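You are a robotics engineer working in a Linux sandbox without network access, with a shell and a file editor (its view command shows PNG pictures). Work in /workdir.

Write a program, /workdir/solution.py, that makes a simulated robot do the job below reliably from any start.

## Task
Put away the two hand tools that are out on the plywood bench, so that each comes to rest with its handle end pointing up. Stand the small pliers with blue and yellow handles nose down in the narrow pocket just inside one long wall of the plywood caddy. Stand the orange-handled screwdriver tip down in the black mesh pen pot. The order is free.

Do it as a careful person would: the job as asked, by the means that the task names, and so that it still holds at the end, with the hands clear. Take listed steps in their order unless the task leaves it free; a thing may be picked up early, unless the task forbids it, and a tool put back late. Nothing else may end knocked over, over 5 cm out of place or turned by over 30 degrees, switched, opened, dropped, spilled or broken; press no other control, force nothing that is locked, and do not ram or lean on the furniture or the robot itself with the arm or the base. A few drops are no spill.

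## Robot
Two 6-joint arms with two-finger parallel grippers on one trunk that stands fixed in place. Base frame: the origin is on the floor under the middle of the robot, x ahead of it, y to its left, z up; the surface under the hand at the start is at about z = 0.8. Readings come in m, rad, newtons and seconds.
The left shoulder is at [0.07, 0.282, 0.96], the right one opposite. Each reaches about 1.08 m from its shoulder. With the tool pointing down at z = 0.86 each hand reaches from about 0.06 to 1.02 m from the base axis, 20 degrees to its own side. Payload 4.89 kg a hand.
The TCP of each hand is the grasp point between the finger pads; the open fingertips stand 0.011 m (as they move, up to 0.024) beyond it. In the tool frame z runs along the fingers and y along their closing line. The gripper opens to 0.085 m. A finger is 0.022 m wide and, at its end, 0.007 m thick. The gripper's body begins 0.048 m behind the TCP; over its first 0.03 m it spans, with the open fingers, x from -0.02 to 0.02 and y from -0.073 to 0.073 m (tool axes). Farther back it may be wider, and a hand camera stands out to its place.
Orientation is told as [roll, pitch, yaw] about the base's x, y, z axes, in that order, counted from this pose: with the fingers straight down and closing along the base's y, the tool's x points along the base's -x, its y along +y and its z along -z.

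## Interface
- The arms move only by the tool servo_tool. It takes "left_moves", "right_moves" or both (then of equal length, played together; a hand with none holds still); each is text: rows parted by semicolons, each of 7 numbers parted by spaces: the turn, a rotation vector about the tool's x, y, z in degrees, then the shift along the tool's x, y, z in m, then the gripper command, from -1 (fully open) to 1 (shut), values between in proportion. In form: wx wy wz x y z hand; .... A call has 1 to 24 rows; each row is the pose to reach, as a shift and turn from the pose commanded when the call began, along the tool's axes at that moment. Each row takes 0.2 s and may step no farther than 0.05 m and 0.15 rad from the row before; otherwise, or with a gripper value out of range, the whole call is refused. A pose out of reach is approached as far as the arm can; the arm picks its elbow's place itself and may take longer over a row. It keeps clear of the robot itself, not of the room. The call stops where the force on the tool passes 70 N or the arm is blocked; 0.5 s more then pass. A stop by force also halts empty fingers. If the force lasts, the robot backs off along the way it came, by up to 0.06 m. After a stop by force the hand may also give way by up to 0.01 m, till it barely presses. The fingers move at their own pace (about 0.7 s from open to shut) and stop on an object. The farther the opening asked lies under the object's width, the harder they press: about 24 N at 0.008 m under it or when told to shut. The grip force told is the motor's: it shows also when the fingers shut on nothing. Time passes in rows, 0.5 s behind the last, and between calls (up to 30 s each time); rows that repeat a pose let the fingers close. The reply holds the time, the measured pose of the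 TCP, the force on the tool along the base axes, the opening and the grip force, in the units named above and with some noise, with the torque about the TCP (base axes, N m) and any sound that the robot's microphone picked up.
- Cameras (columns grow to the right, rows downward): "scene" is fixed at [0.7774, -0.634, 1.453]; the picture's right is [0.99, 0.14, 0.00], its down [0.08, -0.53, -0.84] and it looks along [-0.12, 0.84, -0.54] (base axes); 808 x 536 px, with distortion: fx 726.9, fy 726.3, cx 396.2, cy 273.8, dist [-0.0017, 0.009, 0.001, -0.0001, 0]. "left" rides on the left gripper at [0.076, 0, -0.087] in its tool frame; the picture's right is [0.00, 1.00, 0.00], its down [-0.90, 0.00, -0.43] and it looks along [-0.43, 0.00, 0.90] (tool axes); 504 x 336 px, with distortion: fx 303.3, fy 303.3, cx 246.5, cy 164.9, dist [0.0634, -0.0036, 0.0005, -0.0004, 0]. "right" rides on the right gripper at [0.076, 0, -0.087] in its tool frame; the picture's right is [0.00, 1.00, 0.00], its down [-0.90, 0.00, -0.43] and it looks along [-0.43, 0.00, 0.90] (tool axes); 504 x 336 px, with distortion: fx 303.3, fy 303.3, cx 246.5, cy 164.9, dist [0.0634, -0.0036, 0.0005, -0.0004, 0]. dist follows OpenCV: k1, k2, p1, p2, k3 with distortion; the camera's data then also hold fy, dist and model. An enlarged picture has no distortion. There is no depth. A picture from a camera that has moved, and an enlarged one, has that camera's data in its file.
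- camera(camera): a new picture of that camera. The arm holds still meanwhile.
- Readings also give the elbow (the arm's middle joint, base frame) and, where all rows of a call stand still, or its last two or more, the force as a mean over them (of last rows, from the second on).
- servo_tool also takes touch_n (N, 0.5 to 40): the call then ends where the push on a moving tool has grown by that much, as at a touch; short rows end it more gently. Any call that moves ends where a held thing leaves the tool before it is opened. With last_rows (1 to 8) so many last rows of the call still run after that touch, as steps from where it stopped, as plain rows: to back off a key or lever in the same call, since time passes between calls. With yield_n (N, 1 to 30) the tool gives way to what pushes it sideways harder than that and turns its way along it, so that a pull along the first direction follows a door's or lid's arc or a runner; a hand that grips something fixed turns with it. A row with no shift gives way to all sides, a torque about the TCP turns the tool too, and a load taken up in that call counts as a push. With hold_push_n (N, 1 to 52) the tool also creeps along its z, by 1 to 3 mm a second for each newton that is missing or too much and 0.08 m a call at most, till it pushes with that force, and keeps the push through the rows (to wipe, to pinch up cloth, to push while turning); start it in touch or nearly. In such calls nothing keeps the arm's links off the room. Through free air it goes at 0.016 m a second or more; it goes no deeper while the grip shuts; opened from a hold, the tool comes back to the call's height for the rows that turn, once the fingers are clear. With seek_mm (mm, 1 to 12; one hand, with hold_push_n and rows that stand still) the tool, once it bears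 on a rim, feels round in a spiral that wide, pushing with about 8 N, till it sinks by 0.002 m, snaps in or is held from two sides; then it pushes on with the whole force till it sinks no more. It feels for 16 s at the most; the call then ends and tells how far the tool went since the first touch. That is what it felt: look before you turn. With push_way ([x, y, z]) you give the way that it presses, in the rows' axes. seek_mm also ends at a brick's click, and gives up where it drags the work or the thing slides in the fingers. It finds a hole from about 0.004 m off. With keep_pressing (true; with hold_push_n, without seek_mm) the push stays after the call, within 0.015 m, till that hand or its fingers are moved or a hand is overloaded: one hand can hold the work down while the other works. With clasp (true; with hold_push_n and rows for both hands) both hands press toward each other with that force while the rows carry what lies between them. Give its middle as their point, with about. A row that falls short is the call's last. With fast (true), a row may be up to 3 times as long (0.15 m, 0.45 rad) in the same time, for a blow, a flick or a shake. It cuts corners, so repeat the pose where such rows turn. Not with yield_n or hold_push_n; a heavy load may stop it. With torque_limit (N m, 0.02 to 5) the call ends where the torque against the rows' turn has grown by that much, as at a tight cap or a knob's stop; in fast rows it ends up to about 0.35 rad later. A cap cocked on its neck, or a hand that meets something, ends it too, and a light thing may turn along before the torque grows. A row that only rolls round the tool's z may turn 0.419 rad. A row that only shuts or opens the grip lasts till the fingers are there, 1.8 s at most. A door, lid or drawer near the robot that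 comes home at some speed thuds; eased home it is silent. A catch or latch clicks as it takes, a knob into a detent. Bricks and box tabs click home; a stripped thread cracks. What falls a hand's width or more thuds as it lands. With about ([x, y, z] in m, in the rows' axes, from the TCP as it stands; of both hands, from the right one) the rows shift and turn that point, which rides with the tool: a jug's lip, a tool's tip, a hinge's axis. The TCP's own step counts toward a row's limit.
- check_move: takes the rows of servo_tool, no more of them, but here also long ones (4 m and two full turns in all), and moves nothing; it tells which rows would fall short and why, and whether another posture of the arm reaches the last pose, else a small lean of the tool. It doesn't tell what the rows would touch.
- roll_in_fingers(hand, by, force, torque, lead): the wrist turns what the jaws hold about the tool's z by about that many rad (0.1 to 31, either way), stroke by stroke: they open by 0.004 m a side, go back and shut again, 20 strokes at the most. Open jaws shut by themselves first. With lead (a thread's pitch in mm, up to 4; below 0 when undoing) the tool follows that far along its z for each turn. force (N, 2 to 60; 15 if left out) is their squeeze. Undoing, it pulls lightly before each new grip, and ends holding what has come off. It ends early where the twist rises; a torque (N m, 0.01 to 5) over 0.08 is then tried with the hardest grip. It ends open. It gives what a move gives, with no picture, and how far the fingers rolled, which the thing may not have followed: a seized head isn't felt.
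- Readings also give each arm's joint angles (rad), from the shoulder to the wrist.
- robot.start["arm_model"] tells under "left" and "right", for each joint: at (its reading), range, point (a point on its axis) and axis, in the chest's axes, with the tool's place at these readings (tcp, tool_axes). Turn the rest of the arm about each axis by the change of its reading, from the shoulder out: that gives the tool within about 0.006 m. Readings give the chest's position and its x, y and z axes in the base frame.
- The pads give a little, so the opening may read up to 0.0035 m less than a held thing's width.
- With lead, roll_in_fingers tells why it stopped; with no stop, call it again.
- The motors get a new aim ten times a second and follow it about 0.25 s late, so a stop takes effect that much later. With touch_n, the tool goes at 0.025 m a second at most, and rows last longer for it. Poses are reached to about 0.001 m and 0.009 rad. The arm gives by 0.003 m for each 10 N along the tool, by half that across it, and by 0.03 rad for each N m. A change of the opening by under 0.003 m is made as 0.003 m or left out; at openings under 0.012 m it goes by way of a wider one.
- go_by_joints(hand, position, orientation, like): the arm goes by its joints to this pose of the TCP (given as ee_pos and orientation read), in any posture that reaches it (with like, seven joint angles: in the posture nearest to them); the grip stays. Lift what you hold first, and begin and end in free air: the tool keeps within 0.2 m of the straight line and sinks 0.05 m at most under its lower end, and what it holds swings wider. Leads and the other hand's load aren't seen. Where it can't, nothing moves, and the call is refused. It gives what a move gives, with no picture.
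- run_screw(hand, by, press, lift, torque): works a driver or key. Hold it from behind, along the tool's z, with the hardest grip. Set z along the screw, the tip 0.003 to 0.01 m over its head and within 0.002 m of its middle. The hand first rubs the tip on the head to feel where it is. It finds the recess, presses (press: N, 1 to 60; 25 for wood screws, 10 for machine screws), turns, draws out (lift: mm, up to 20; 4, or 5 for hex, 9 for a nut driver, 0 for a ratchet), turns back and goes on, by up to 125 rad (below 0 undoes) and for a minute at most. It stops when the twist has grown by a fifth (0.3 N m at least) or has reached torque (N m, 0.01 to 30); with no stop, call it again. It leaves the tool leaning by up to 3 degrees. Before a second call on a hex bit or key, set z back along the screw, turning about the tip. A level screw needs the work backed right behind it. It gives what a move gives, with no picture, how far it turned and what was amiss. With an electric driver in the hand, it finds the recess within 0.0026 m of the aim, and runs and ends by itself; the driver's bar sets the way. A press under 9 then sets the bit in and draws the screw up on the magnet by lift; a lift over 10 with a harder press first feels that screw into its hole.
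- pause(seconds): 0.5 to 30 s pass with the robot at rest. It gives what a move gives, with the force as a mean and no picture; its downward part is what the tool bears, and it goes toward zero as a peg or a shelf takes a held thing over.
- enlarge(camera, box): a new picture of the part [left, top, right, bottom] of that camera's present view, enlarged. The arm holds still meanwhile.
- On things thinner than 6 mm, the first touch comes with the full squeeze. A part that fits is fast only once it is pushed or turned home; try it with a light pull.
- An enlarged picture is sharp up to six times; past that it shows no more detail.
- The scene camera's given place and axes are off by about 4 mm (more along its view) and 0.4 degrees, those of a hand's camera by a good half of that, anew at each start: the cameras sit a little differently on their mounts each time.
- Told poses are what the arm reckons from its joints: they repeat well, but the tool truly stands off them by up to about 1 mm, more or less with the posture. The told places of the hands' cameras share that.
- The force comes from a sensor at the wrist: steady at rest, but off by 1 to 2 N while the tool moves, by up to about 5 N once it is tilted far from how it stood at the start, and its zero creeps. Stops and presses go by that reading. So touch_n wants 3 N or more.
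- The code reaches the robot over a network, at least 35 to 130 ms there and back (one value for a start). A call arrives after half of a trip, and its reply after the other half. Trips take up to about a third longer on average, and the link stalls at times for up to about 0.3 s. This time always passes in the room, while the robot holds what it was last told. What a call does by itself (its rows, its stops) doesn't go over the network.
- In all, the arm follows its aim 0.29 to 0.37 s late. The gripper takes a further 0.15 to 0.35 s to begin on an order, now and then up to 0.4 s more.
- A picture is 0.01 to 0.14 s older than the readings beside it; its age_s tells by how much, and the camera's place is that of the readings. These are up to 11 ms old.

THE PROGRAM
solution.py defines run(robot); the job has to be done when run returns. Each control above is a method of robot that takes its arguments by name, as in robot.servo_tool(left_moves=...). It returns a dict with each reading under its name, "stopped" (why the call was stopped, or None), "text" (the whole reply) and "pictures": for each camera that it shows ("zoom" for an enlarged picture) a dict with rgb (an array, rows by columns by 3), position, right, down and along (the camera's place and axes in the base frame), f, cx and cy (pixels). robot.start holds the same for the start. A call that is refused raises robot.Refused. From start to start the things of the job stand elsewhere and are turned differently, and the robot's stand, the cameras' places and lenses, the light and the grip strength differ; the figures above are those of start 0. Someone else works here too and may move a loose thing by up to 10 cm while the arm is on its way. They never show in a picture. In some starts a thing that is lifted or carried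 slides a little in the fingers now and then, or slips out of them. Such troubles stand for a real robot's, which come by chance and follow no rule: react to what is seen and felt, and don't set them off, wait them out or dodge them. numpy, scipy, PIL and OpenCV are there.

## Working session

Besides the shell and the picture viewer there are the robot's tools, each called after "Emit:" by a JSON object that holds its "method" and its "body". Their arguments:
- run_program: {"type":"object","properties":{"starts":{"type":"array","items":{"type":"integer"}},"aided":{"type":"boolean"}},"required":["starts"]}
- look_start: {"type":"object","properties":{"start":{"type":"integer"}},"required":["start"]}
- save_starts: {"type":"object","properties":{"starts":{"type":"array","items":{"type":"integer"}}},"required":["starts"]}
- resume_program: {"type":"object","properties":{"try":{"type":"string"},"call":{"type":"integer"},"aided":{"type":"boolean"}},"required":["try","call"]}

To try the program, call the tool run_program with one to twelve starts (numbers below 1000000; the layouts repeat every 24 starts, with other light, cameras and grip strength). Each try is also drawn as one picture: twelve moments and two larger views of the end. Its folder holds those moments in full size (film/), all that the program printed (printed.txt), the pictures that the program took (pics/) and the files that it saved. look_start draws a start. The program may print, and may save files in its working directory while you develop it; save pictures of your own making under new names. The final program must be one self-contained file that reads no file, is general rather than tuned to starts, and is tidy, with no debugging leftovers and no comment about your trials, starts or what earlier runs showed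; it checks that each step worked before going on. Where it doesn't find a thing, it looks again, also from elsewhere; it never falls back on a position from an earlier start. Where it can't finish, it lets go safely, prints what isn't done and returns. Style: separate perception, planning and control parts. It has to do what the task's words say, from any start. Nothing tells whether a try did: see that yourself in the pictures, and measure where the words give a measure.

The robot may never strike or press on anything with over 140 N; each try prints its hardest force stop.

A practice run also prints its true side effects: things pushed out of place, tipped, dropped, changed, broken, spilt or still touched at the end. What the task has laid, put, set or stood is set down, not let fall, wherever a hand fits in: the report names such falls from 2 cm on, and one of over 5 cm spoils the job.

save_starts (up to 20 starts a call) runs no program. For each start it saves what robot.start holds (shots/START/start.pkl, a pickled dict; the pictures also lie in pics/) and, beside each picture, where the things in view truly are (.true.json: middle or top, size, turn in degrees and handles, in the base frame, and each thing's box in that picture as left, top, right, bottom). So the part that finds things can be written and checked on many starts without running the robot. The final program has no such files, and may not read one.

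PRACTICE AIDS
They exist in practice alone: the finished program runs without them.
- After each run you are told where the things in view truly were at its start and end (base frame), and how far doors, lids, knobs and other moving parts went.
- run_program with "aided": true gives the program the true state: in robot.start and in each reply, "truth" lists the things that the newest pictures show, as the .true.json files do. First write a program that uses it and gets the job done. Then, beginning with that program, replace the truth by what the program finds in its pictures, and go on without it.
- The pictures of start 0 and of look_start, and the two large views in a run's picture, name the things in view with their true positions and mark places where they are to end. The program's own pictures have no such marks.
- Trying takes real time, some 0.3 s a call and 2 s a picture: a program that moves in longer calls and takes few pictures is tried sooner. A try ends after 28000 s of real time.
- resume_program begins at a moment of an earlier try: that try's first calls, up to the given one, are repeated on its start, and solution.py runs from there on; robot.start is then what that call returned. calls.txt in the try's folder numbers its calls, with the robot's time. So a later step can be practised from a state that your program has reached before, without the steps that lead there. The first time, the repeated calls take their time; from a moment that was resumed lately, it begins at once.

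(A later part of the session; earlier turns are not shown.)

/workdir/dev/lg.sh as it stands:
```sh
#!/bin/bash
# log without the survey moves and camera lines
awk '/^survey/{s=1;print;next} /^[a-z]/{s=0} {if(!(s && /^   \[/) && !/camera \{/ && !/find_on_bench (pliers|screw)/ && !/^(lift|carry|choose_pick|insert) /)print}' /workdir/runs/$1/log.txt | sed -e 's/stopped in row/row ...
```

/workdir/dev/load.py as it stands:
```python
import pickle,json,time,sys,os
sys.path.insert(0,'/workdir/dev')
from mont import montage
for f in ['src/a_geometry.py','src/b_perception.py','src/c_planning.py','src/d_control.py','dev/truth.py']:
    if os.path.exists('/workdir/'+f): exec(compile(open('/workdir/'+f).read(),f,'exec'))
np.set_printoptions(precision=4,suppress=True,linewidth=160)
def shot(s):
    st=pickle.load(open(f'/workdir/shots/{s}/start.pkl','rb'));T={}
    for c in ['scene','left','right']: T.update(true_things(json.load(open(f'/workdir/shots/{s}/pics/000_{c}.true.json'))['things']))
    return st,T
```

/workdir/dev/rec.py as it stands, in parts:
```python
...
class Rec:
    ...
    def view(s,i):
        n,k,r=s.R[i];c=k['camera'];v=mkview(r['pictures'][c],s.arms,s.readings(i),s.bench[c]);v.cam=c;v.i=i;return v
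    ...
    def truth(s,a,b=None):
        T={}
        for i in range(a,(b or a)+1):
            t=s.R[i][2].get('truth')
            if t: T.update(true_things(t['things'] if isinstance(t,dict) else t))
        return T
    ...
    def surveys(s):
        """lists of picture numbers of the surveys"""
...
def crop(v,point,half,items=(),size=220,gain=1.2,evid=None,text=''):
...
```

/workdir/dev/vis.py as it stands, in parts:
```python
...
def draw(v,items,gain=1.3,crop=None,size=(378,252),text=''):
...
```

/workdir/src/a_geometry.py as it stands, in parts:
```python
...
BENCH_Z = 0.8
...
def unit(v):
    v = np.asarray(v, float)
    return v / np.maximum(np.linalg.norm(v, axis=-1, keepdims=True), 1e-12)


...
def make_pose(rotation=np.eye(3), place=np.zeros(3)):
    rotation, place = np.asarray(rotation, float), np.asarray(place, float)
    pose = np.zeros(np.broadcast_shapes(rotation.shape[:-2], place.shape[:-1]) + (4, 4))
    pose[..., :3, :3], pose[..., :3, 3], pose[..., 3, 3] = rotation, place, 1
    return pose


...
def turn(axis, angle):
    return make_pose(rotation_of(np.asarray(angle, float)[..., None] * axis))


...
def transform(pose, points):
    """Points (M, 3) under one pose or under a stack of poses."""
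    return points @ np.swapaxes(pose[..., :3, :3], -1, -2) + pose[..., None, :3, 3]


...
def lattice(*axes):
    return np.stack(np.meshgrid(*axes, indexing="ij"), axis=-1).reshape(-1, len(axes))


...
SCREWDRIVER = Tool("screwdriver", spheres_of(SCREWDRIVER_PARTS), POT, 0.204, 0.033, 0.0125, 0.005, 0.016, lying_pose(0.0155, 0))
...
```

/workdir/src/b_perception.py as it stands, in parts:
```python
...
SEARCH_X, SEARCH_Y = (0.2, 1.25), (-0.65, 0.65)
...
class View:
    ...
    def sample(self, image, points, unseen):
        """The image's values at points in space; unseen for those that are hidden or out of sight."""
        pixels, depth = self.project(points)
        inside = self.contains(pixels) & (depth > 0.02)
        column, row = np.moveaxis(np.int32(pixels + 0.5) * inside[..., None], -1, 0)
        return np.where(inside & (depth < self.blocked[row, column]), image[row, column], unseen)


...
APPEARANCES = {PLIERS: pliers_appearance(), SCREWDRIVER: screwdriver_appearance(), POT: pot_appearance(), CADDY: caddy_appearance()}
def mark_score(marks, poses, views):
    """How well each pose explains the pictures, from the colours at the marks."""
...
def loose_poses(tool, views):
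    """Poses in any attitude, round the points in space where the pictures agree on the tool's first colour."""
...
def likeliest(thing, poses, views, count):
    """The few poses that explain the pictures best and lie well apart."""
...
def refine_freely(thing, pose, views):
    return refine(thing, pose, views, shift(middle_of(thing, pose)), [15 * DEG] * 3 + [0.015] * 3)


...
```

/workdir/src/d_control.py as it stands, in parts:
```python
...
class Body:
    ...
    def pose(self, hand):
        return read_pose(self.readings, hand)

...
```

Emit:
{"method": "run_program", "body": {"starts": [32,48,49,50,51,52,53,54,55,56,57,58], "aided": true}}

```text
start 32: the program ran to its end; ended at 684 s after 351 calls; force stops 0; side effects: none; picture: runs/015_start32/film.png
truly, at the start (base frame, m): small pliers middle [0.549, 0.009, 0.856], turned -65.0 degrees; front pocket of the caddy top [0.917, 0.018, 0.804], turned -90.0 degrees; cross screwdriver middle [0.538, 0.201, 0.815], turned 7.0 degrees; pen pot middle [0.835, -0.085, 0.849], turned 173.0 degrees; pliers handle middle [0.539, 0.029, 0.872], turned to 0.0 degrees (shut 0.0, open 28.0); laptop lid middle [0.554, -0.337, 0.813], turned to -0.0 degrees (shut 0.0, open 125.0); sponge middle [0.66, 0.28, 0.816]; full white filament spool middle [0.92, 0.37, 1.273], turned -90.0 degrees
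truly, at the end (base frame, m): small pliers middle [0.917, 0.012, 0.861], turned -91.0 degrees; cross screwdriver middle [0.87, -0.09, 0.906], turned 154.0 degrees; pen pot middle [0.839, -0.087, 0.849], turned 172.0 degrees; laptop lid middle [0.554, -0.337, 0.813], turned to -0.0 degrees (shut 0.0, open 125.0); laptop middle [0.554, -0.337, 0.805], turned -90.0 degrees
truly, parts that move: pliers handle turns from 0 (shut) to 28 (open) degrees: 0 at the start, 0 to 0 on the way, 0 at the end; laptop lid turns from 0 (shut) to 125 (open) degrees: -0 at the start, -0 to -0 on the way, -0 at the end
the left hand's move ended early: stopped in row 6 (left hand): the held thing left the tool; the commanded pose is now the measured one
the right hand's move ended early: stopped in row 6 (right hand): the held thing left the tool; the commanded pose is now the measured one
the right hand's move ended early: stopped in row 5 (right hand): the held thing left the tool; the commanded pose is now the measured one
the right hand's move ended early: stopped in row 7 (right hand): the held thing left the tool; the commanded pose is now the measured one
the screwdriver is no longer held as it was gripped
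the screwdriver is no longer held as it was gripped
the screwdriver is not where it was seen before
Done: the pliers in the caddy.
Done: the screwdriver in the pen pot.

start 48: the program ran to its end; ended at 247 s after 127 calls; force stops 0; side effects: none; picture: runs/015_start48/film.png
truly, at the start (base frame, m): small pliers middle [0.79, 0.05, 0.856], turned -95.0 degrees; front pocket of the caddy top [0.967, 0.068, 0.804], turned -90.0 degrees; cross screwdriver middle [0.616, 0.2, 0.815], turned -178.0 degrees; pen pot middle [0.866, -0.002, 0.849], turned -77.0 degrees; laptop lid middle [0.604, -0.286, 0.813], turned to -0.0 degrees (shut 0.0, open 125.0); laptop middle [0.604, -0.286, 0.805], turned -90.0 degrees; pliers handle middle [0.792, 0.072, 0.872], turned to 0.0 degrees (shut 0.0, open 28.0); sponge middle [0.71, 0.33, 0.816]
truly, at the end (base frame, m): small pliers middle [0.968, 0.062, 0.861], turned -91.0 degrees; front pocket of the caddy top [0.967, 0.068, 0.804], turned -90.0 degrees; cross screwdriver middle [0.898, 0.005, 0.905], turned -167.0 degrees; pen pot middle [0.867, -0.002, 0.849], turned -77.0 degrees; laptop lid middle [0.604, -0.286, 0.813], turned to -0.0 degrees (shut 0.0, open 125.0); laptop middle [0.604, -0.286, 0.805], turned -90.0 degrees
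truly, parts that move: laptop lid turns from 0 (shut) to 125 (open) degrees: -0 at the start, -0 to -0 on the way, -0 at the end; pliers handle turns from 0 (shut) to 28 (open) degrees: 0 at the start, 0 to 0 on the way, 0 at the end
Done: the pliers in the caddy.
Done: the screwdriver in the pen pot.

start 49: the program ran to its end; ended at 326 s after 168 calls; force stops 0; side effects: none; picture: runs/015_start49/film.png
truly, at the start (base frame, m): small pliers middle [0.853, -0.092, 0.856], turned -11.0 degrees; front pocket of the caddy top [1.017, 0.068, 0.804], turned -90.0 degrees; cross screwdriver middle [0.904, 0.272, 0.815], turned -93.0 degrees; pen pot middle [0.752, -0.015, 0.849], turned 33.0 degrees; sponge middle [0.76, 0.33, 0.816]
truly, at the end (base frame, m): small pliers middle [1.018, 0.079, 0.859], turned 90.0 degrees; front pocket of the caddy top [1.017, 0.068, 0.804], turned -90.0 degrees; cross screwdriver middle [0.784, -0.008, 0.905], turned -169.0 degrees; pen pot middle [0.754, -0.015, 0.849], turned 34.0 degrees
truly, parts that move: pliers handle turns from 0 (shut) to 28 (open) degrees: 0 at the start, 0 to 0 on the way, 0 at the end; laptop lid turns from 0 (shut) to 125 (open) degrees: -0 at the start, -0 to -0 on the way, -0 at the end
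the left hand's move ended early: stopped in row 6 (left hand): the held thing left the tool; the commanded pose is now the measured one
the right hand's move ended early: stopped in row 6 (right hand): the held thing left the tool; the commanded pose is now the measured one
Done: the pliers in the caddy.
Done: the screwdriver in the pen pot.

start 50: the program ran to its end; ended at 168 s after 90 calls; force stops 0; side effects: none; picture: runs/015_start50/film.png
truly, at the start (base frame, m): small pliers middle [0.689, -0.119, 0.856], turned 101.0 degrees; front pocket of the caddy top [0.917, 0.018, 0.804], turned -90.0 degrees; cross screwdriver middle [0.745, 0.036, 0.815], turned 63.0 degrees; pen pot middle [0.791, -0.134, 0.849], turned 97.0 degrees; sponge middle [0.66, 0.28, 0.816]; pliers handle middle [0.694, -0.141, 0.872], turned to 0.0 degrees (shut 0.0, open 28.0); laptop lid middle [0.554, -0.337, 0.813], turned to -0.0 degrees (shut 0.0, open 125.0); laptop middle [0.554, -0.337, 0.805], turned -90.0 degrees; glue stick middle [0.86, 0.3, 0.848], turned -90.0 degrees
truly, at the end (base frame, m): small pliers middle [0.918, 0.029, 0.859], turned 90.0 degrees; front pocket of the caddy top [0.917, 0.018, 0.804], turned -90.0 degrees; cross screwdriver middle [0.81, -0.163, 0.905], turned 123.0 degrees; pen pot middle [0.793, -0.137, 0.849], turned 95.0 degrees; laptop lid middle [0.554, -0.337, 0.813], turned to -0.0 degrees (shut 0.0, open 125.0); laptop middle [0.554, -0.337, 0.805], turned -90.0 degrees
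truly, parts that move: pliers handle turns from 0 (shut) to 28 (open) degrees: 0 at the start, 0 to 0 on the way, 0 at the end; laptop lid turns from 0 (shut) to 125 (open) degrees: -0 at the start, -0 to -0 on the way, -0 at the end
Done: the pliers in the caddy.
Done: the screwdriver in the pen pot.

start 51: the program ran to its end; ended at 338 s after 170 calls; force stops 0; side effects: none; picture: runs/015_start51/film.png
truly, at the start (base frame, m): small pliers middle [0.52, -0.036, 0.856], turned 57.0 degrees; front pocket of the caddy top [0.917, 0.068, 0.804], turned -90.0 degrees; cross screwdriver middle [0.779, 0.221, 0.815], turned -10.0 degrees; pen pot middle [0.607, 0.049, 0.849], turned -157.0 degrees; pliers handle middle [0.508, -0.054, 0.872], turned to 0.0 degrees (shut 0.0, open 28.0); sponge middle [0.66, 0.33, 0.816]; laptop lid middle [0.554, -0.286, 0.813], turned to -0.0 degrees (shut 0.0, open 125.0); laptop middle [0.554, -0.286, 0.805], turned -90.0 degrees
truly, at the end (base frame, m): small pliers middle [0.917, 0.08, 0.86], turned 90.0 degrees; front pocket of the caddy top [0.917, 0.068, 0.804], turned -90.0 degrees; cross screwdriver middle [0.58, 0.028, 0.905], turned 50.0 degrees; pen pot middle [0.605, 0.046, 0.849], turned -159.0 degrees; laptop lid middle [0.554, -0.286, 0.813], turned to -0.0 degrees (shut 0.0, open 125.0); laptop middle [0.554, -0.286, 0.805], turned -90.0 degrees
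truly, parts that move: pliers handle turns from 0 (shut) to 28 (open) degrees: 0 at the start, 0 to 0 on the way, 0 at the end; laptop lid turns from 0 (shut) to 125 (open) degrees: -0 at the start, -0 to -0 on the way, -0 at the end
the right hand's move ended early: stopped in row 5 (right hand): the held thing left the tool; the commanded pose is now the measured one
the screwdriver is not where it was seen before
the left hand's move ended early: stopped in row 2 (left hand): the arm was blocked; the commanded pose is now the measured one
Done: the pliers in the caddy.
Done: the screwdriver in the pen pot.

start 52: the program ran to its end; ended at 202 s after 99 calls; force stops 0; side effects: none; picture: runs/015_start52/film.png
truly, at the start (base frame, m): small pliers middle [0.457, 0.075, 0.856], turned 153.0 degrees; front pocket of the caddy top [0.917, 0.018, 0.804], turned -90.0 degrees; cross screwdriver middle [0.823, 0.035, 0.815], turned 81.0 degrees; pen pot middle [0.728, -0.112, 0.849], turned 100.0 degrees; sponge middle [0.66, 0.28, 0.816]; pliers handle middle [0.477, 0.065, 0.872], turned to 0.0 degrees (shut 0.0, open 28.0); full white filament spool middle [0.92, 0.37, 1.273], turned -90.0 degrees; laptop lid middle [0.554, -0.336, 0.813], turned to -0.0 degrees (shut 0.0, open 125.0); laptop middle [0.554, -0.336, 0.805], turned -90.0 degrees; glue stick middle [0.86, 0.3, 0.848], turned -90.0 degrees; used print sheet middle [0.718, 0.475, 0.801], turned -90.0 degrees
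truly, at the end (base frame, m): small pliers middle [0.918, 0.012, 0.861], turned -91.0 degrees; front pocket of the caddy top [0.917, 0.018, 0.804], turned -90.0 degrees; cross screwdriver middle [0.862, 0.019, 0.813], turned 108.0 degrees; pen pot middle [0.728, -0.112, 0.849], turned 100.0 degrees; laptop lid middle [0.554, -0.336, 0.813], turned to -0.0 degrees (shut 0.0, open 125.0); laptop middle [0.554, -0.336, 0.805], turned -90.0 degrees
truly, parts that move: pliers handle turns from 0 (shut) to 28 (open) degrees: 0 at the start, 0 to 0 on the way, 0 at the end; laptop lid turns from 0 (shut) to 125 (open) degrees: -0 at the start, -0 to -0 on the way, -0 at the end
the right hand's move ended early: stopped in row 10 (right hand): the held thing left the tool; the commanded pose is now the measured one
Done: the pliers in the caddy.
NOT done: the screwdriver in the pen pot.

start 53: the program ran to its end; ended at 196 s after 94 calls; force stops 0; side effects: none; picture: runs/015_start53/film.png
truly, at the start (base frame, m): small pliers middle [0.679, -0.187, 0.856], turned -57.0 degrees; front pocket of the caddy top [1.017, -0.032, 0.804], turned -90.0 degrees; cross screwdriver middle [0.826, -0.01, 0.815], turned 145.0 degrees; pen pot middle [0.914, -0.151, 0.849], turned -73.0 degrees; laptop lid middle [0.654, -0.387, 0.813], turned to -0.0 degrees (shut 0.0, open 125.0); laptop middle [0.654, -0.387, 0.805], turned -90.0 degrees; pliers handle middle [0.667, -0.168, 0.872], turned to 0.0 degrees (shut 0.0, open 28.0); sponge middle [0.76, 0.23, 0.816]
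truly, at the end (base frame, m): small pliers middle [1.017, -0.038, 0.861], turned -90.0 degrees; front pocket of the caddy top [1.017, -0.032, 0.804], turned -90.0 degrees; cross screwdriver middle [0.945, -0.174, 0.906], turned 146.0 degrees; pen pot middle [0.92, -0.156, 0.849], turned -70.0 degrees
truly, parts that move: laptop lid turns from 0 (shut) to 125 (open) degrees: -0 at the start, -0 to -0 on the way, -0 at the end; pliers handle turns from 0 (shut) to 28 (open) degrees: 0 at the start, 0 to 0 on the way, 0 at the end
Done: the pliers in the caddy.
Done: the screwdriver in the pen pot.

start 54: the program ran to its end; ended at 333 s after 172 calls; force stops 0; side effects: none; picture: runs/015_start54/film.png
truly, at the start (base frame, m): small pliers middle [0.774, -0.062, 0.856], turned 134.0 degrees; cross screwdriver middle [0.564, 0.064, 0.815], turned 12.0 degrees; pen pot middle [0.825, 0.045, 0.849], turned 73.0 degrees; sponge middle [0.66, 0.28, 0.816]; glue stick middle [0.86, 0.3, 0.848], turned -90.0 degrees; used print sheet middle [0.718, 0.475, 0.801], turned -90.0 degrees; laptop lid middle [0.554, -0.337, 0.813], turned to -0.0 degrees (shut 0.0, open 125.0); beaker of water middle [0.9, 0.385, 0.847], turned -90.0 degrees; spray cleaner trigger middle [0.943, 0.56, 1.025], turned to -0.0 degrees (shut 0.0, open 20.0)
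truly, at the end (base frame, m): small pliers middle [0.917, 0.029, 0.859], turned 90.0 degrees; front pocket of the caddy top [0.917, 0.018, 0.804], turned -90.0 degrees; cross screwdriver middle [0.863, 0.044, 0.906], turned 170.0 degrees; pen pot middle [0.832, 0.043, 0.849], turned 78.0 degrees; laptop lid middle [0.554, -0.337, 0.813], turned to -0.0 degrees (shut 0.0, open 125.0); laptop middle [0.554, -0.337, 0.805], turned -90.0 degrees
truly, parts that move: laptop lid turns from 0 (shut) to 125 (open) degrees: -0 at the start, -0 to -0 on the way, -0 at the end; spray cleaner trigger turns from 0 (shut) to 20 (open) degrees: -0 at the start, -0 to -0 on the way, -0 at the end; pliers handle turns from 0 (shut) to 28 (open) degrees: 0 at the start, 0 to 0 on the way, 0 at the end
Done: the pliers in the caddy.
Done: the screwdriver in the pen pot.

start 55: the program ran to its end; ended at 572 s after 278 calls; force stops 0; side effects: none; picture: runs/015_start55/film.png
truly, at the start (base frame, m): small pliers middle [0.645, -0.101, 0.856], turned -138.0 degrees; front pocket of the caddy top [0.967, -0.032, 0.804], turned -90.0 degrees; cross screwdriver middle [0.648, -0.038, 0.815], turned 3.0 degrees; pen pot middle [0.81, -0.201, 0.849], turned -109.0 degrees; pliers handle middle [0.662, -0.086, 0.872], turned to 0.0 degrees (shut 0.0, open 28.0); laptop lid middle [0.604, -0.387, 0.813], turned to -0.0 degrees (shut 0.0, open 125.0); laptop middle [0.604, -0.387, 0.805], turned -90.0 degrees
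truly, at the end (base frame, m): small pliers middle [0.967, -0.038, 0.861], turned -91.0 degrees; front pocket of the caddy top [0.967, -0.032, 0.804], turned -90.0 degrees; cross screwdriver middle [0.817, -0.215, 0.894], turned 104.0 degrees; pen pot middle [0.811, -0.201, 0.849], turned -106.0 degrees; laptop lid middle [0.604, -0.387, 0.813], turned to -0.0 degrees (shut 0.0, open 125.0); laptop middle [0.604, -0.387, 0.805], turned -90.0 degrees
truly, parts that move: pliers handle turns from 0 (shut) to 28 (open) degrees: 0 at the start, 0 to 0 on the way, 0 at the end; laptop lid turns from 0 (shut) to 125 (open) degrees: -0 at the start, -0 to -0 on the way, -0 at the end
the right hand's move ended early: stopped in row 5 (right hand): the held thing left the tool; the commanded pose is now the measured one
the left hand's move ended early: stopped in row 9 (left hand): the held thing left the tool; the commanded pose is now the measured one
the hand did not get to the pliers: stopped in row 13 (right hand): the arm was blocked (forearm on something outside); the commanded pose is now the measured one
the right hand's move ended early: stopped in row 5 (right hand): the held thing left the tool; the commanded pose is now the measured one
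the right hand's move ended early: stopped in row 6 (right hand): the held thing left the tool; the commanded pose is now the measured one
Done: the pliers in the caddy.
NOT done: the screwdriver in the pen pot.

start 56: the program ran to its end; ended at 446 s after 240 calls; force stops 0; side effects: none; picture: runs/015_start56/film.png
truly, at the start (base frame, m): small pliers middle [0.549, 0.009, 0.856], turned -65.0 degrees; front pocket of the caddy top [0.917, 0.018, 0.804], turned -90.0 degrees; cross screwdriver middle [0.538, 0.201, 0.815], turned 7.0 degrees; pen pot middle [0.835, -0.085, 0.849], turned 173.0 degrees; laptop lid middle [0.554, -0.337, 0.813], turned to -0.0 degrees (shut 0.0, open 125.0); laptop middle [0.554, -0.337, 0.805], turned -90.0 degrees; pliers handle middle [0.539, 0.029, 0.872], turned to 0.0 degrees (shut 0.0, open 28.0); sponge middle [0.66, 0.28, 0.816]; full white filament spool middle [0.92, 0.37, 1.273], turned -90.0 degrees
truly, at the end (base frame, m): small pliers middle [0.917, 0.012, 0.861], turned -90.0 degrees; front pocket of the caddy top [0.917, 0.018, 0.804], turned -90.0 degrees; cross screwdriver middle [0.862, -0.068, 0.905], turned -145.0 degrees; pen pot middle [0.836, -0.084, 0.849], turned 174.0 degrees; laptop lid middle [0.554, -0.337, 0.813], turned to -0.0 degrees (shut 0.0, open 125.0); laptop middle [0.554, -0.337, 0.805], turned -90.0 degrees
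truly, parts that move: laptop lid turns from 0 (shut) to 125 (open) degrees: -0 at the start, -0 to -0 on the way, -0 at the end; pliers handle turns from 0 (shut) to 28 (open) degrees: 0 at the start, 0 to 0 on the way, 0 at the end
the left hand's move ended early: stopped in row 6 (left hand): the held thing left the tool; the commanded pose is now the measured one
the left hand's move ended early: stopped in row 6 (left hand): the held thing left the tool; the commanded pose is now the measured one
the right hand's move ended early: stopped in row 6 (right hand): the held thing left the tool; the commanded pose is now the measured one
the left hand's move ended early: stopped in row 7 (left hand): the held thing left the tool; the commanded pose is now the measured one
Done: the pliers in the caddy.
Done: the screwdriver in the pen pot.

start 57: the program ran to its end; ended at 198 s after 99 calls; force stops 0; side effects: none; picture: runs/015_start57/film.png
truly, at the start (base frame, m): small pliers middle [0.561, 0.011, 0.856], turned -100.0 degrees; front pocket of the caddy top [0.917, 0.018, 0.804], turned -90.0 degrees; cross screwdriver middle [0.782, 0.087, 0.815], turned -78.0 degrees; pen pot middle [0.528, -0.072, 0.849], turned -169.0 degrees; pliers handle middle [0.565, 0.033, 0.872], turned to 0.0 degrees (shut 0.0, open 28.0); laptop lid middle [0.554, -0.337, 0.813], turned to -0.0 degrees (shut 0.0, open 125.0); laptop middle [0.554, -0.337, 0.805], turned -90.0 degrees; sponge middle [0.66, 0.28, 0.816]; full white filament spool middle [0.92, 0.37, 1.273], turned -90.0 degrees
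truly, at the end (base frame, m): small pliers middle [0.918, 0.029, 0.859], turned 90.0 degrees; front pocket of the caddy top [0.917, 0.018, 0.804], turned -90.0 degrees; cross screwdriver middle [0.857, -0.019, 0.815], turned -110.0 degrees; pen pot middle [0.528, -0.072, 0.849], turned -169.0 degrees; laptop lid middle [0.554, -0.337, 0.813], turned to -0.0 degrees (shut 0.0, open 125.0); laptop middle [0.554, -0.337, 0.805], turned -90.0 degrees
truly, parts that move: pliers handle turns from 0 (shut) to 28 (open) degrees: 0 at the start, 0 to 0 on the way, 0 at the end; laptop lid turns from 0 (shut) to 125 (open) degrees: -0 at the start, -0 to -0 on the way, -0 at the end
the left hand's move ended early: stopped in row 12 (left hand): the held thing left the tool; the commanded pose is now the measured one
Done: the pliers in the caddy.
NOT done: the screwdriver in the pen pot.

start 58: the program ran to its end; ended at 169 s after 85 calls; force stops 0; side effects: none; picture: runs/015_start58/film.png
truly, at the start (base frame, m): small pliers middle [0.693, -0.024, 0.856], turned -168.0 degrees; front pocket of the caddy top [0.967, 0.018, 0.804], turned -90.0 degrees; cross screwdriver middle [0.712, 0.118, 0.815], turned 28.0 degrees; pen pot middle [0.698, -0.11, 0.849], turned 5.0 degrees; laptop lid middle [0.604, -0.337, 0.813], turned to -0.0 degrees (shut 0.0, open 125.0); laptop middle [0.604, -0.337, 0.805], turned -90.0 degrees; sponge middle [0.71, 0.28, 0.816]; pliers handle middle [0.715, -0.019, 0.872], turned to 0.0 degrees (shut 0.0, open 28.0)
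truly, at the end (base frame, m): small pliers middle [0.966, 0.029, 0.859], turned 89.0 degrees; front pocket of the caddy top [0.967, 0.018, 0.804], turned -90.0 degrees; cross screwdriver middle [0.71, -0.14, 0.905], turned 118.0 degrees; pen pot middle [0.699, -0.112, 0.849], turned 4.0 degrees; laptop lid middle [0.604, -0.337, 0.813], turned to -0.0 degrees (shut 0.0, open 125.0); laptop middle [0.604, -0.337, 0.805], turned -90.0 degrees
truly, parts that move: laptop lid turns from 0 (shut) to 125 (open) degrees: -0 at the start, -0 to -0 on the way, -0 at the end; pliers handle turns from 0 (shut) to 28 (open) degrees: 0 at the start, 0 to 0 on the way, 0 at the end
Done: the pliers in the caddy.
Done: the screwdriver in the pen pot.
```

```bash
cd /workdir && cat > dev/lg2.sh <<'E'
#!/bin/bash
# still shorter: also without the looks at the other things
/workdir/dev/lg.sh $1 ${2:-170} | grep -v -E 'find_again (caddy|pen pot)|find_on_bench caddy|pause|rows=1 pos=\[ ?0\.43'
E
chmod +x dev/lg2.sh; dev/lg2.sh 015_start51 | grep -B14 -A12 'arm was blocked' | head -60; echo =====; dev/lg2.sh 015_start55 | grep -B12 -A6 'arm was blocked' | head -40
```

```text
 [143] t=285.7 left rows=12 pos=[0.5128 0.0833 1.0374] open=0.0339 F=[0.4, -0.1, -0.6] 
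 find_in_hand screwdriver: sup=0.78 ext=0.43 [0.6073 0.0406 0.9163] z[-0.635 0.289 0.717] y[-0.354 -0.933 0.062]
 route clear=True gap=0.030 q0=[0.39 0.36 1.36 1.36 1.55 0.01] q1=[0.23 0.68 0.88 0.82 0.97 0.59]
 [145] t=289.1 left rows=12 pos=[0.583 0.0229 1.0779] open=0.0339 F=[2.3, -0.2, -0.2] 
 carried to 3
 find_in_hand screwdriver: sup=0.63 ext=1.29 [0.5992 0.0304 0.9189] z[-0.163 -0.095 0.982] y[ 0.6 -0.799 0.023] (1.2s)
 [149] t=295.2 left rows=18 pos=[0.5813 0.0215 1.0038] open=0.0339 F=[0.9, -0.4, -0.1] 
 find_in_hand screwdriver: sup=0.72 ext=1.19 [0.5982 0.0331 0.8457] z[-0.168 -0.124 0.978] y[ 0.611 -0.791 0.004] (1.1s)
 [153] t=302.3 left rows=24 pos=[0.5824 0.0223 0.9745] open=0.0339 F=[1.4, 0.0, -0.3] 
 [154] t=304.5 left rows=19 pos=[0.5815 0.0227 0.9664] open=0.0339 F=[2.0, 0.0, 0.9] stop=row 8: TOUCH
release ['left']
 [156] t=307.6 left rows=1 pos=[0.5815 0.0227 0.9663] open=0.0501 F=[1.0, -0.3, 0.7] 
 [157] t=309.9 left rows=8 pos=[0.6126 0.0402 0.9961] open=0.0501 F=[1.7, 0.3, 0.0] 
survey []
 SETBACK in survey: the left hand's move ended early: row 2: the arm was blocked
recover []
survey []
 find_tool screwdriver: sup=0.71 ext=2.28 [0.5966 0.0325 0.8027] z[-0.164 -0.124 0.979] y[-0.954 -0.234 -0.189] (1.9s)
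 find_tool pliers: sup=0.76 ext=1.00 [0.922 0.0741 0.8 ] z[0. 0. 1.] y[ 0.008 -1. 0. ] (1.3s)
 find_on_bench pen pot: sup=0.70 ext=1.82 [0.606 0.0427 0.8 ] z[-0. -0. 1.] y[-0.002 1. 0. ]
=====
 find_tool pliers: sup=0.70 ext=1.97 [ 0.8339 -0.1276 0.8045] z[0.831 0.556 0.017] y[-0.556 0.831 0. ] (2.0s)
 find_on_bench pen pot: sup=0.60 ext=2.31 [ 0.8087 -0.2061 0.8 ] z[-0. -0. 1.] y[-0.012 1. 0. ] (1.0s)
 find_tool screwdriver: None (2.5s)
 find_tool pliers: sup=0.70 ext=1.97 [ 0.8343 -0.1277 0.8045] z[0.827 0.562 0.017] y[-0.562 0.827 0. ] (2.7s)
 find_on_bench pen pot: sup=0.62 ext=2.49 [ 0.8087 -0.2061 0.8 ] z[-0. -0. 1.] y[-0.022 1. 0. ] (1.3s)
 no pick
 pick right cost=3.02 pen=1.75 open=0.073 grip=[-0.0187 0. 0.082 ] z[0.974 0. 0.225] y[ 0. -1. 0.]
take ['pliers']
 [122] t=244.7 right rows=24 pos=[ 0.8392 -0.208 1.0349] open=0.0732 F=[0.0, -0.1, 0.1] 
 [123] t=247.1 right rows=9 pos=[ 0.8957 -0.0846 0.8795] open=0.0732 F=[0.4, -0.2, 0.2] 
 find_again pliers: sup=0.86 ext=0.47 [ 0.8346 -0.1233 0.8045] z[0.839 0.544 0.017] y[-0.544 0.839 0. ]
 [127] t=249.1 right rows=3 pos=[ 0.8978 -0.0828 0.8794] open=0.0732 F=[-0.1, -0.7, 0.1] 
 [128] t=253.1 right rows=16 pos=[ 0.9052 -0.0813 0.8668] open=0.0732 F=[0.8, -0.9, -0.3] stop=row 13: the arm was blocked (forearm on something outside)
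 SETBACK in take: the hand did not get to the pliers: row 13: the arm was blocked (forearm on something outside)
recover []
 [130] t=256.9 right rows=8 pos=[ 0.8996 -0.0848 0.9167] open=0.0732 F=[0.3, -0.8, 0.3] 
survey []
 find_tool screwdriver: None (1.8s)
 find_tool pliers: sup=0.69 ext=1.99 [ 0.8307 -0.1292 0.8045] z[0.841 0.541 0.017] y[-0.541 0.841 0. ] (2.0s)
 find_on_bench pen pot: sup=0.58 ext=2.31 [ 0.8085 -0.2054 0.8 ] z[-0. -0. 1.] y[-0.1 0.995 0. ]
```

```bash
cd /workdir && for s in 48 54 55 53; do echo == $s; dev/lg2.sh 015_start$s | grep -E 'find_tool screw|pick |no pick|^release|^lay_down|SETBACK in take' | cut -c1-150; done
```

```text
== 48
 find_tool screwdriver: sup=0.88 ext=2.58 [0.5149 0.1984 0.8045] z[0.998 0.019 0.053] y[ 0.02 -1. -0.009] (1.1s)
 pick left cost=2.65 pen=0.00 open=0.073 grip=[-0.0084 0. 0.1033] z[ 0.669 0. -0.743] y[ 0. -1. 0.] (1.1s)
release ['left']
 find_tool screwdriver: sup=0.75 ext=2.58 [0.5136 0.2004 0.8155] z[1. 0.002 0. ] y[-0.002 1. 0. ]
 pick left cost=1.69 pen=0.30 open=0.058 grip=[-0.0131 0. 0.1611] z[ 0.906 0. -0.423] y[ 0. -1. 0.] (1.7s)
release ['left']
 find_tool screwdriver: sup=0.77 ext=2.36 [ 0.8313 -0.0104 0.8299] z[0.701 0.158 0.695] y[ 0.1 0.944 -0.316] (1.5s)
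 pick left cost=1.32 pen=0.63 open=0.058 grip=[-0.0108 0. 0.1579] z[ 0.966 0. -0.259] y[ 0. -1. 0.] (9.3s)
release ['left']
 find_tool screwdriver: sup=0.52 ext=2.38 [ 0.8936 -0.0001 0.8016] z[0.134 0.044 0.99 ] y[ 0.991 -0.001 -0.134] (2.0s)
 find_tool screwdriver: sup=0.52 ext=2.33 [ 0.8846 -0.0071 0.8036] z[0.195 0.094 0.976] y[-0.56 -0.807 0.19 ] (2.5s)
== 54
 find_tool screwdriver: sup=0.83 ext=2.34 [0.6641 0.0788 0.8155] z[-0.982 -0.186 0. ] y[ 0.186 -0.982 -0. ] (1.7s)
 pick left cost=2.48 pen=0.00 open=0.073 grip=[-0.0084 0. 0.1033] z[ 0.669 0. -0.743] y[ 0. -1. 0.]
release ['left']
 find_tool screwdriver: sup=0.83 ext=2.33 [0.6642 0.0787 0.8155] z[-0.983 -0.185 0. ] y[ 0.185 -0.983 -0. ] (1.7s)
 pick left cost=1.37 pen=0.30 open=0.058 grip=[-0.0131 0. 0.1611] z[ 0.906 0. -0.423] y[ 0. -1. 0.] (2.6s)
release ['left']
 find_tool screwdriver: sup=0.75 ext=2.35 [0.8094 0.0759 0.8269] z[ 0.385 -0.581 0.717] y[-0.165 -0.808 -0.566] (1.5s)
 pick right cost=0.79 pen=0.30 open=0.058 grip=[-0.0101 0. 0.1597] z[ 0.906 0. -0.423] y[ 0. -1. 0.] (10.3s)
release ['right']
 find_tool screwdriver: sup=0.69 ext=2.57 [0.7923 0.0478 0.8284] z[ 0.686 -0.148 0.713] y[0.078 0.988 0.129] (1.7s)
 pick right cost=1.43 pen=0.63 open=0.058 grip=[-0.0108 0. 0.1579] z[ 0.966 0. -0.259] y[ 0. -1. 0.] (7.9s)
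release ['right']
 find_tool screwdriver: sup=0.65 ext=2.46 [0.8431 0.0334 0.8043] z[0.201 0.031 0.979] y[ 0.062 0.997 -0.044] (2.1s)
== 55
 find_tool screwdriver: sup=0.81 ext=2.61 [ 0.7496 -0.0415 0.8155] z[-1. -0.02 0. ] y[ 0.02 -1. 0. ] (1.1s)
 pick right cost=2.84 pen=0.00 open=0.073 grip=[-0.0084 0. 0.1033] z[ 0.669 0. -0.743] y[ 0. -1. 0.] (1.0s)
 find_tool screwdriver: sup=0.80 ext=2.55 [ 0.7435 -0.0017 0.8155] z[-0.921 -0.389 0. ] y[ 0.389 -0.921 -0. ] (1.5s)
 no pick
 no pick
 pick left cost=1.29 pen=0.30 open=0.058 grip=[-0.0131 0. 0.1611] z[ 0.906 0. -0.423] y[ 0. -1. 0.] (2.0s)
release ['left']
 find_tool screwdriver: None (2.2s)
 find_tool screwdriver: None (3.0s)
 pick left cost=2.42 pen=0.00 open=0.073 grip=[-0.0193 0. 0.0888] z[ 0.927 0. -0.375] y[ 0. -1. 0.]
 find_tool screwdriver: None (1.8s)
 find_tool screwdriver: None (2.5s)
 no pick
 pick right cost=3.02 pen=1.75 open=0.073 grip=[-0.0187 0. 0.082 ] z[0.974 0. 0.225] y[ 0. -1. 0.]
 SETBACK in take: the hand did not get to the pliers: row 13: the arm was blocked (forearm on something outside)
 find_tool screwdriver: None (1.8s)
 find_tool screwdriver: None (2.3s)
 no pick
 pick right cost=2.91 pen=2.25 open=0.073 grip=[-0.0193 0. 0.0831] z[0.921 0. 0.391] y[ 0. -1. 0.]
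lay_down ['right']
 find_tool screwdriver: None (1.9s)
 find_tool screwdriver: None (2.3s)
 no pick
 pick right cost=1.63 pen=1.25 open=0.073 grip=[-0.0173 0. 0.0851] z[0.999 0. 0.052] y[ 0. -1. 0.]
lay_down ['right']
release ['right']
 find_tool screwdriver: None (2.1s)
 find_tool screwdriver: None (2.3s)
 pick left cost=2.37 pen=0.00 open=0.073 grip=[-0.0193 0. 0.0888] z[ 0.927 0. -0.375] y[ 0. -1. 0.]
release ['left']
 find_tool screwdriver: None (2.0s)
 find_tool screwdriver: None (2.7s)
 find_tool screwdriver: None (1.9s)
 find_tool screwdriver: None (2.3s)
 find_tool screwdriver: None (1.9s)
 find_tool screwdriver: None (2.3s)
== 53
 find_tool screwdriver: sup=0.75 ext=2.41 [0.7423 0.0477 0.8155] z[ 0.809 -0.587 0. ] y[ 0.587 0.809 -0. ] (1.4s)
 pick left cost=3.50 pen=0.32 open=0.073 grip=[-0.0096 0. 0.1021] z[ 0.766 0. -0.643] y[ 0. -1. 0.] (1.0s)
release ['left']
 find_tool screwdriver: sup=0.77 ext=2.42 [0.7422 0.0476 0.8155] z[ 0.81 -0.587 0. ] y[ 0.587 0.81 -0. ] (1.2s)
 find_tool screwdriver: sup=0.78 ext=2.67 [0.7418 0.0473 0.8155] z[ 0.809 -0.587 0. ] y[ 0.587 0.809 -0. ] (1.4s)
 pick right cost=3.15 pen=1.30 open=0.058 grip=[-0.0115 0. 0.154 ] z[0.996 0. 0.087] y[ 0. -1. 0.] (1.0s)
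release ['right']
 find_tool screwdriver: sup=0.56 ext=2.00 [ 0.9313 -0.166 0.8037] z[ 0.151 -0.106 0.983] y[ 0.917 0.386 -0.099] (2.0s)
 find_tool screwdriver: sup=0.55 ext=2.02 [ 0.9319 -0.1666 0.8037] z[ 0.146 -0.104 0.984] y[ 0.669 0.743 -0.021] (2.5s)
```

```bash
cd /workdir && cat > /tmp/a.py <<'E'
exec(open('/workdir/dev/rec.py').read())
R=Rec('015_start55')
print(R.R[128][2]['text'][:1500])
for i in (123,127,128): print(R.R[i][2]['right_joint angles'],R.R[i][2]['right_elbow'])
R2=Rec('015_start51')
for i in (157,158,159): 
    print(R2.R[i][0],{k:str(v)[:300] for k,v in R2.R[i][1].items()}); r=R2.R[i][2]; print(r.get('left_joint angles'),r.get('left_ee_pos'),r.get('left_elbow'),r.get('left_contact_force'),r.get('stopped'))
ims=[draw(R.view(i),[],size=(756,504),text=f'{i}') for i in (125,126)]
cv2.imwrite('dev/m1.png',np.hstack(ims))
E
python /tmp/a.py
```

```text
t: 253.1
left_ee_pos: [0.4348, 0.3406, 1.2115]
left_orientation: [-0.004, -0.517, -0.822]
left_contact_force: [1.5, 1.2, 1.6]
left_torque: [-0.05, 0.23, -0.09]
left_opening: 0.0852
left_grip_force: 0.0
left_joint angles: [-0.503, -0.545, 0.0, 1.895, 1.485, 1.07, -1.293]
left_elbow: [-0.1291, 0.308, 1.324]
right_ee_pos: [0.9052, -0.0813, 0.8668]
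right_orientation: [0.014, 0.276, -2.563]
right_contact_force: [0.8, -0.9, -0.3]
right_torque: [0.15, 0.09, 0.01]
right_opening: 0.0732
right_grip_force: 0.0
right_joint angles: [0.209, 1.019, 0.0, 0.834, 2.115, 1.485, 2.787]
right_elbow: [0.4118, -0.3379, 1.1829]
right joints allow a turn about the tool's z of: [0.175, -5.76]
the right forearm leant on something, up to 82 N
chest position: [0.0001, 0.0001, 0.9601]
chest axes: [[1.0, 0.0, 0.0], [0.0, 1.0, 0.0], [0.0, 0.0, 1.0]]
hardest press of base, trunk or arm so far: 81 N
stops so far: 1
stopped in row 13 (right hand): the arm was blocked (forearm on something outside); the commanded pose is now the measured one
[0.206, 0.995, 0.0, 0.831, 2.049, 1.478, 2.765] [0.4081, -0.3402, 1.1911]
[0.209, 1.004, 0.0, 0.817, 2.046, 1.482, 2.784] [0.4092, -0.339, 1.189]
[0.209, 1.019, 0.0, 0.834, 2.115, 1.485, 2.787] [0.4118, -0.3379, 1.1829]
servo_tool {'left_moves': '0.00000 -0.00000 -0.00000 0.00000 0.00000 -0.00833 -0.17412;0.00000 -0.00000 -0.00000 0.00000 0.00000 -0.01667 -0.17412;0.00000 -0.00000 -0.00000 -0.00000 0.00000 -0.02500 -0.17412;0.00000 -0.00000 0.00000 0.00000 0.00000 -0.03333 -0.17412;0.00000 -0.00000 0.00000 -0.00000 0.00000 -0.04167 -0.17412;'}
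[0.206, 0.801, 0.0, 0.88, 0.901, 1.03, 0.557] [0.6126, 0.0402, 0.9961] [0.357, 0.3509, 1.256] [1.7, 0.3, 0.0] None
servo_tool {'left_moves': '1.73925 -1.68605 4.19215 0.01993 0.01145 -0.01753 -0.17412;3.39201 -3.53662 8.44863 0.04033 0.02394 -0.03383 -0.17412;4.94605 -5.55642 12.76848 0.06114 0.03740 -0.04879 -0.17412;6.38792 -7.75460 17.15496 0.08232 0.05181 -0.06228 -0.17412;8.15295 -10.45843 22.51353 0.09160 0.07331 -0.07877 -0.17412;9'}
[0.206, 0.792, 0.0, 0.881, 0.904, 1.033, 0.546] [0.6133, 0.0405, 0.9992] [0.3548, 0.3509, 1.258] [2.3, 0.1, -0.3] stopped in row 2 (left hand): the arm was blocked; the commanded pose is now the measured one
pause {'seconds': '1.0'}
[0.206, 0.794, 0.0, 0.883, 0.904, 1.033, 0.546] [0.6132, 0.0408, 0.9981] [0.3548, 0.3509, 1.258] [2.3, 0.3, 0.6] None
```

View /workdir/dev/m1.png

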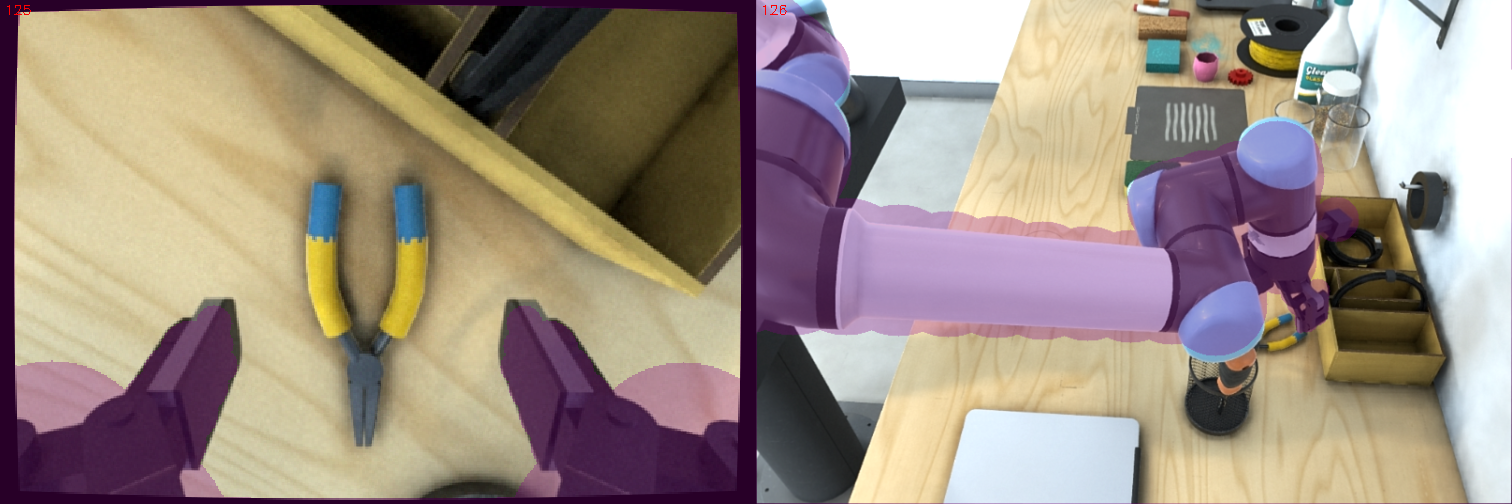

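View /workdir/runs/015_start55/film.png

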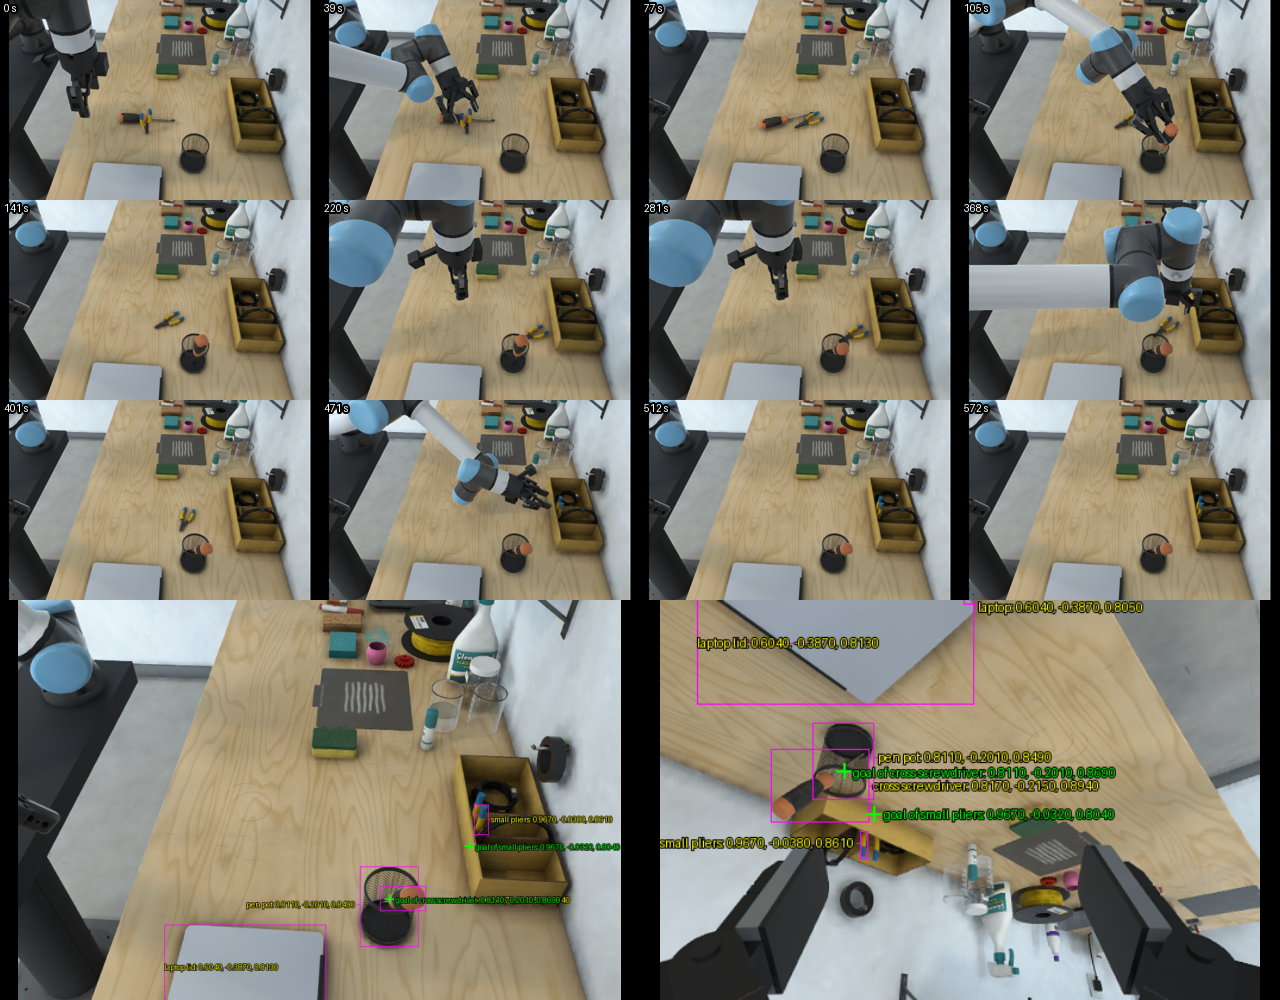

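```bash
cd /workdir && cat > /tmp/a.py <<'E'
exec(open('/workdir/dev/rec.py').read())
R2=Rec('015_start51')
print('\n'.join(R2.R[158][2]['text'].split('\n')[-6:]))
print(R2.R[160][1]['left_moves'][:260]); print(R2.R[160][2]['left_joint angles'],R2.R[160][2]['stopped'])
R=Rec('015_start55')
S=R.surveys();print([ (s[0],len(s)) for s in S])
def true_sd(T):
    t=T['cross screwdriver'];c=np.array(t['centre']);z=unit(np.array(t['handles'][0])-c);y=unit(np.cross(z,[0.3,0.2,1]));return make_pose(np.c_[np.cross(y,z),y,z],c-0.102*z)
L=S[2][:5];views=[R.view(i) for i in L];T=R.truth(1,max(L));tp=true_sd(T);print(tp[:3,2:].T)
M=APPEARANCES[SCREWDRIVER].marks
print('true score',mark_score(M,tp@turn(Z,np.arange(6)*0.5),views))
f=refine_freely(SCREWDRIVER,tp,views);print(f.support,f.extent)
P=loose_poses(SCREWDRIVER,views)
for g in likeliest(SCREWDRIVER,P,views,3):
    f=refine_freely(SCREWDRIVER,g,views);print(g[:3,3],g[:3,2],mark_score(M,g[None],views),f.support,f.pose[:3,3],f.pose[:3,2])
grid = lattice(np.arange(*SEARCH_X, 0.008), np.arange(*SEARCH_Y, 0.008), BENCH_Z + np.arange(0.008, 0.2, 0.008))
pr=sum(view.sample(view.evidence['orange'], grid, 0.1) for view in views);o=np.argsort(-pr)[:60];print(np.c_[grid[o],pr[o]][::5])
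ims=[np.vstack([crop(v,transform(tp,np.array([[0,0,0.12]]))[0],0.14,[(SCREWDRIVER,tp)],size=250,text=f'{v.cam} {v.i}'),crop(v,transform(tp,np.array([[0,0,0.12]]))[0],0.14,size=250,evid='')]) for v in views]
cv2.imwrite('dev/m1.png',np.hstack(ims))
E
python /tmp/a.py
```

```text
the left forearm leant on something, up to 68 N
chest position: [-0.0003, -0.0002, 0.9599]
chest axes: [[1.0, 0.0, 0.0002], [0.0, 1.0, 0.0001], [-0.0002, -0.0001, 1.0]]
hardest press of base, trunk or arm so far: 64 N
stops so far: 1
stopped in row 2 (left hand): the arm was blocked; the commanded pose is now the measured one
1.65963 -1.46959 4.06822 0.02035 0.01191 -0.01676 -0.17412;3.24680 -3.09396 8.20707 0.04117 0.02483 -0.03222 -0.17412;4.74929 -4.87999 12.41760 0.06238 0.03872 -0.04624 -0.17412;6.15718 -6.83362 16.70339 0.08391 0.05353 -0.05874 -0.17412;7.99746 -9.60202 22.20
[-0.499, -0.546, 0.0, 1.899, 1.492, 1.073, -1.285] None
[(5, 5), (31, 5), (78, 7), (110, 7), (136, 7), (167, 7), (202, 7), (242, 7), (255, 7), (268, 7)]
[[ 0.0355 -0.2839  0.9582]
 [ 0.8094 -0.203   0.8073]]
true score [0.3975 0.4158 0.398  0.4131 0.3861 0.3788]
0.6002930282331622 1.4730084570032456
[ 0.7946 -0.2753  1.1038] [ 0.0832  0.1269 -0.9884] [0.7262] 0.3643938028144526 [ 0.7926 -0.2869  1.1095] [ 0.1465  0.1883 -0.9711]
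[ 0.8453 -0.2825  1.0961] [-0.1859  0.1714 -0.9675] [0.7059] 0.37264449846185366 [ 0.8131 -0.3097  1.1026] [ 0.0132  0.3753 -0.9268]
[ 0.8198 -0.3141  1.0934] [-0.068   0.3601 -0.9304] [0.6468] 0.33221640071257813 [ 0.8066 -0.3128  1.1021] [ 0.0554  0.364  -0.9297]
[[ 0.808  -0.25    0.912   3.8371]
 [ 0.808   0.558   0.832   3.2   ]
 [ 0.808   0.534   0.84    3.2   ]
 [ 0.88    0.542   0.832   3.2   ]
 [ 0.88    0.558   0.808   3.2   ]
 [ 0.848   0.526   0.84    3.2   ]
 [ 0.872   0.582   0.808   3.2   ]
 [ 0.808   0.534   0.832   3.2   ]
 [ 0.872   0.574   0.824   3.2   ]
 [ 0.816   0.558   0.848   3.2   ]
 [ 0.832   0.598   0.824   3.2   ]
 [ 0.816   0.566   0.808   3.2   ]]
```

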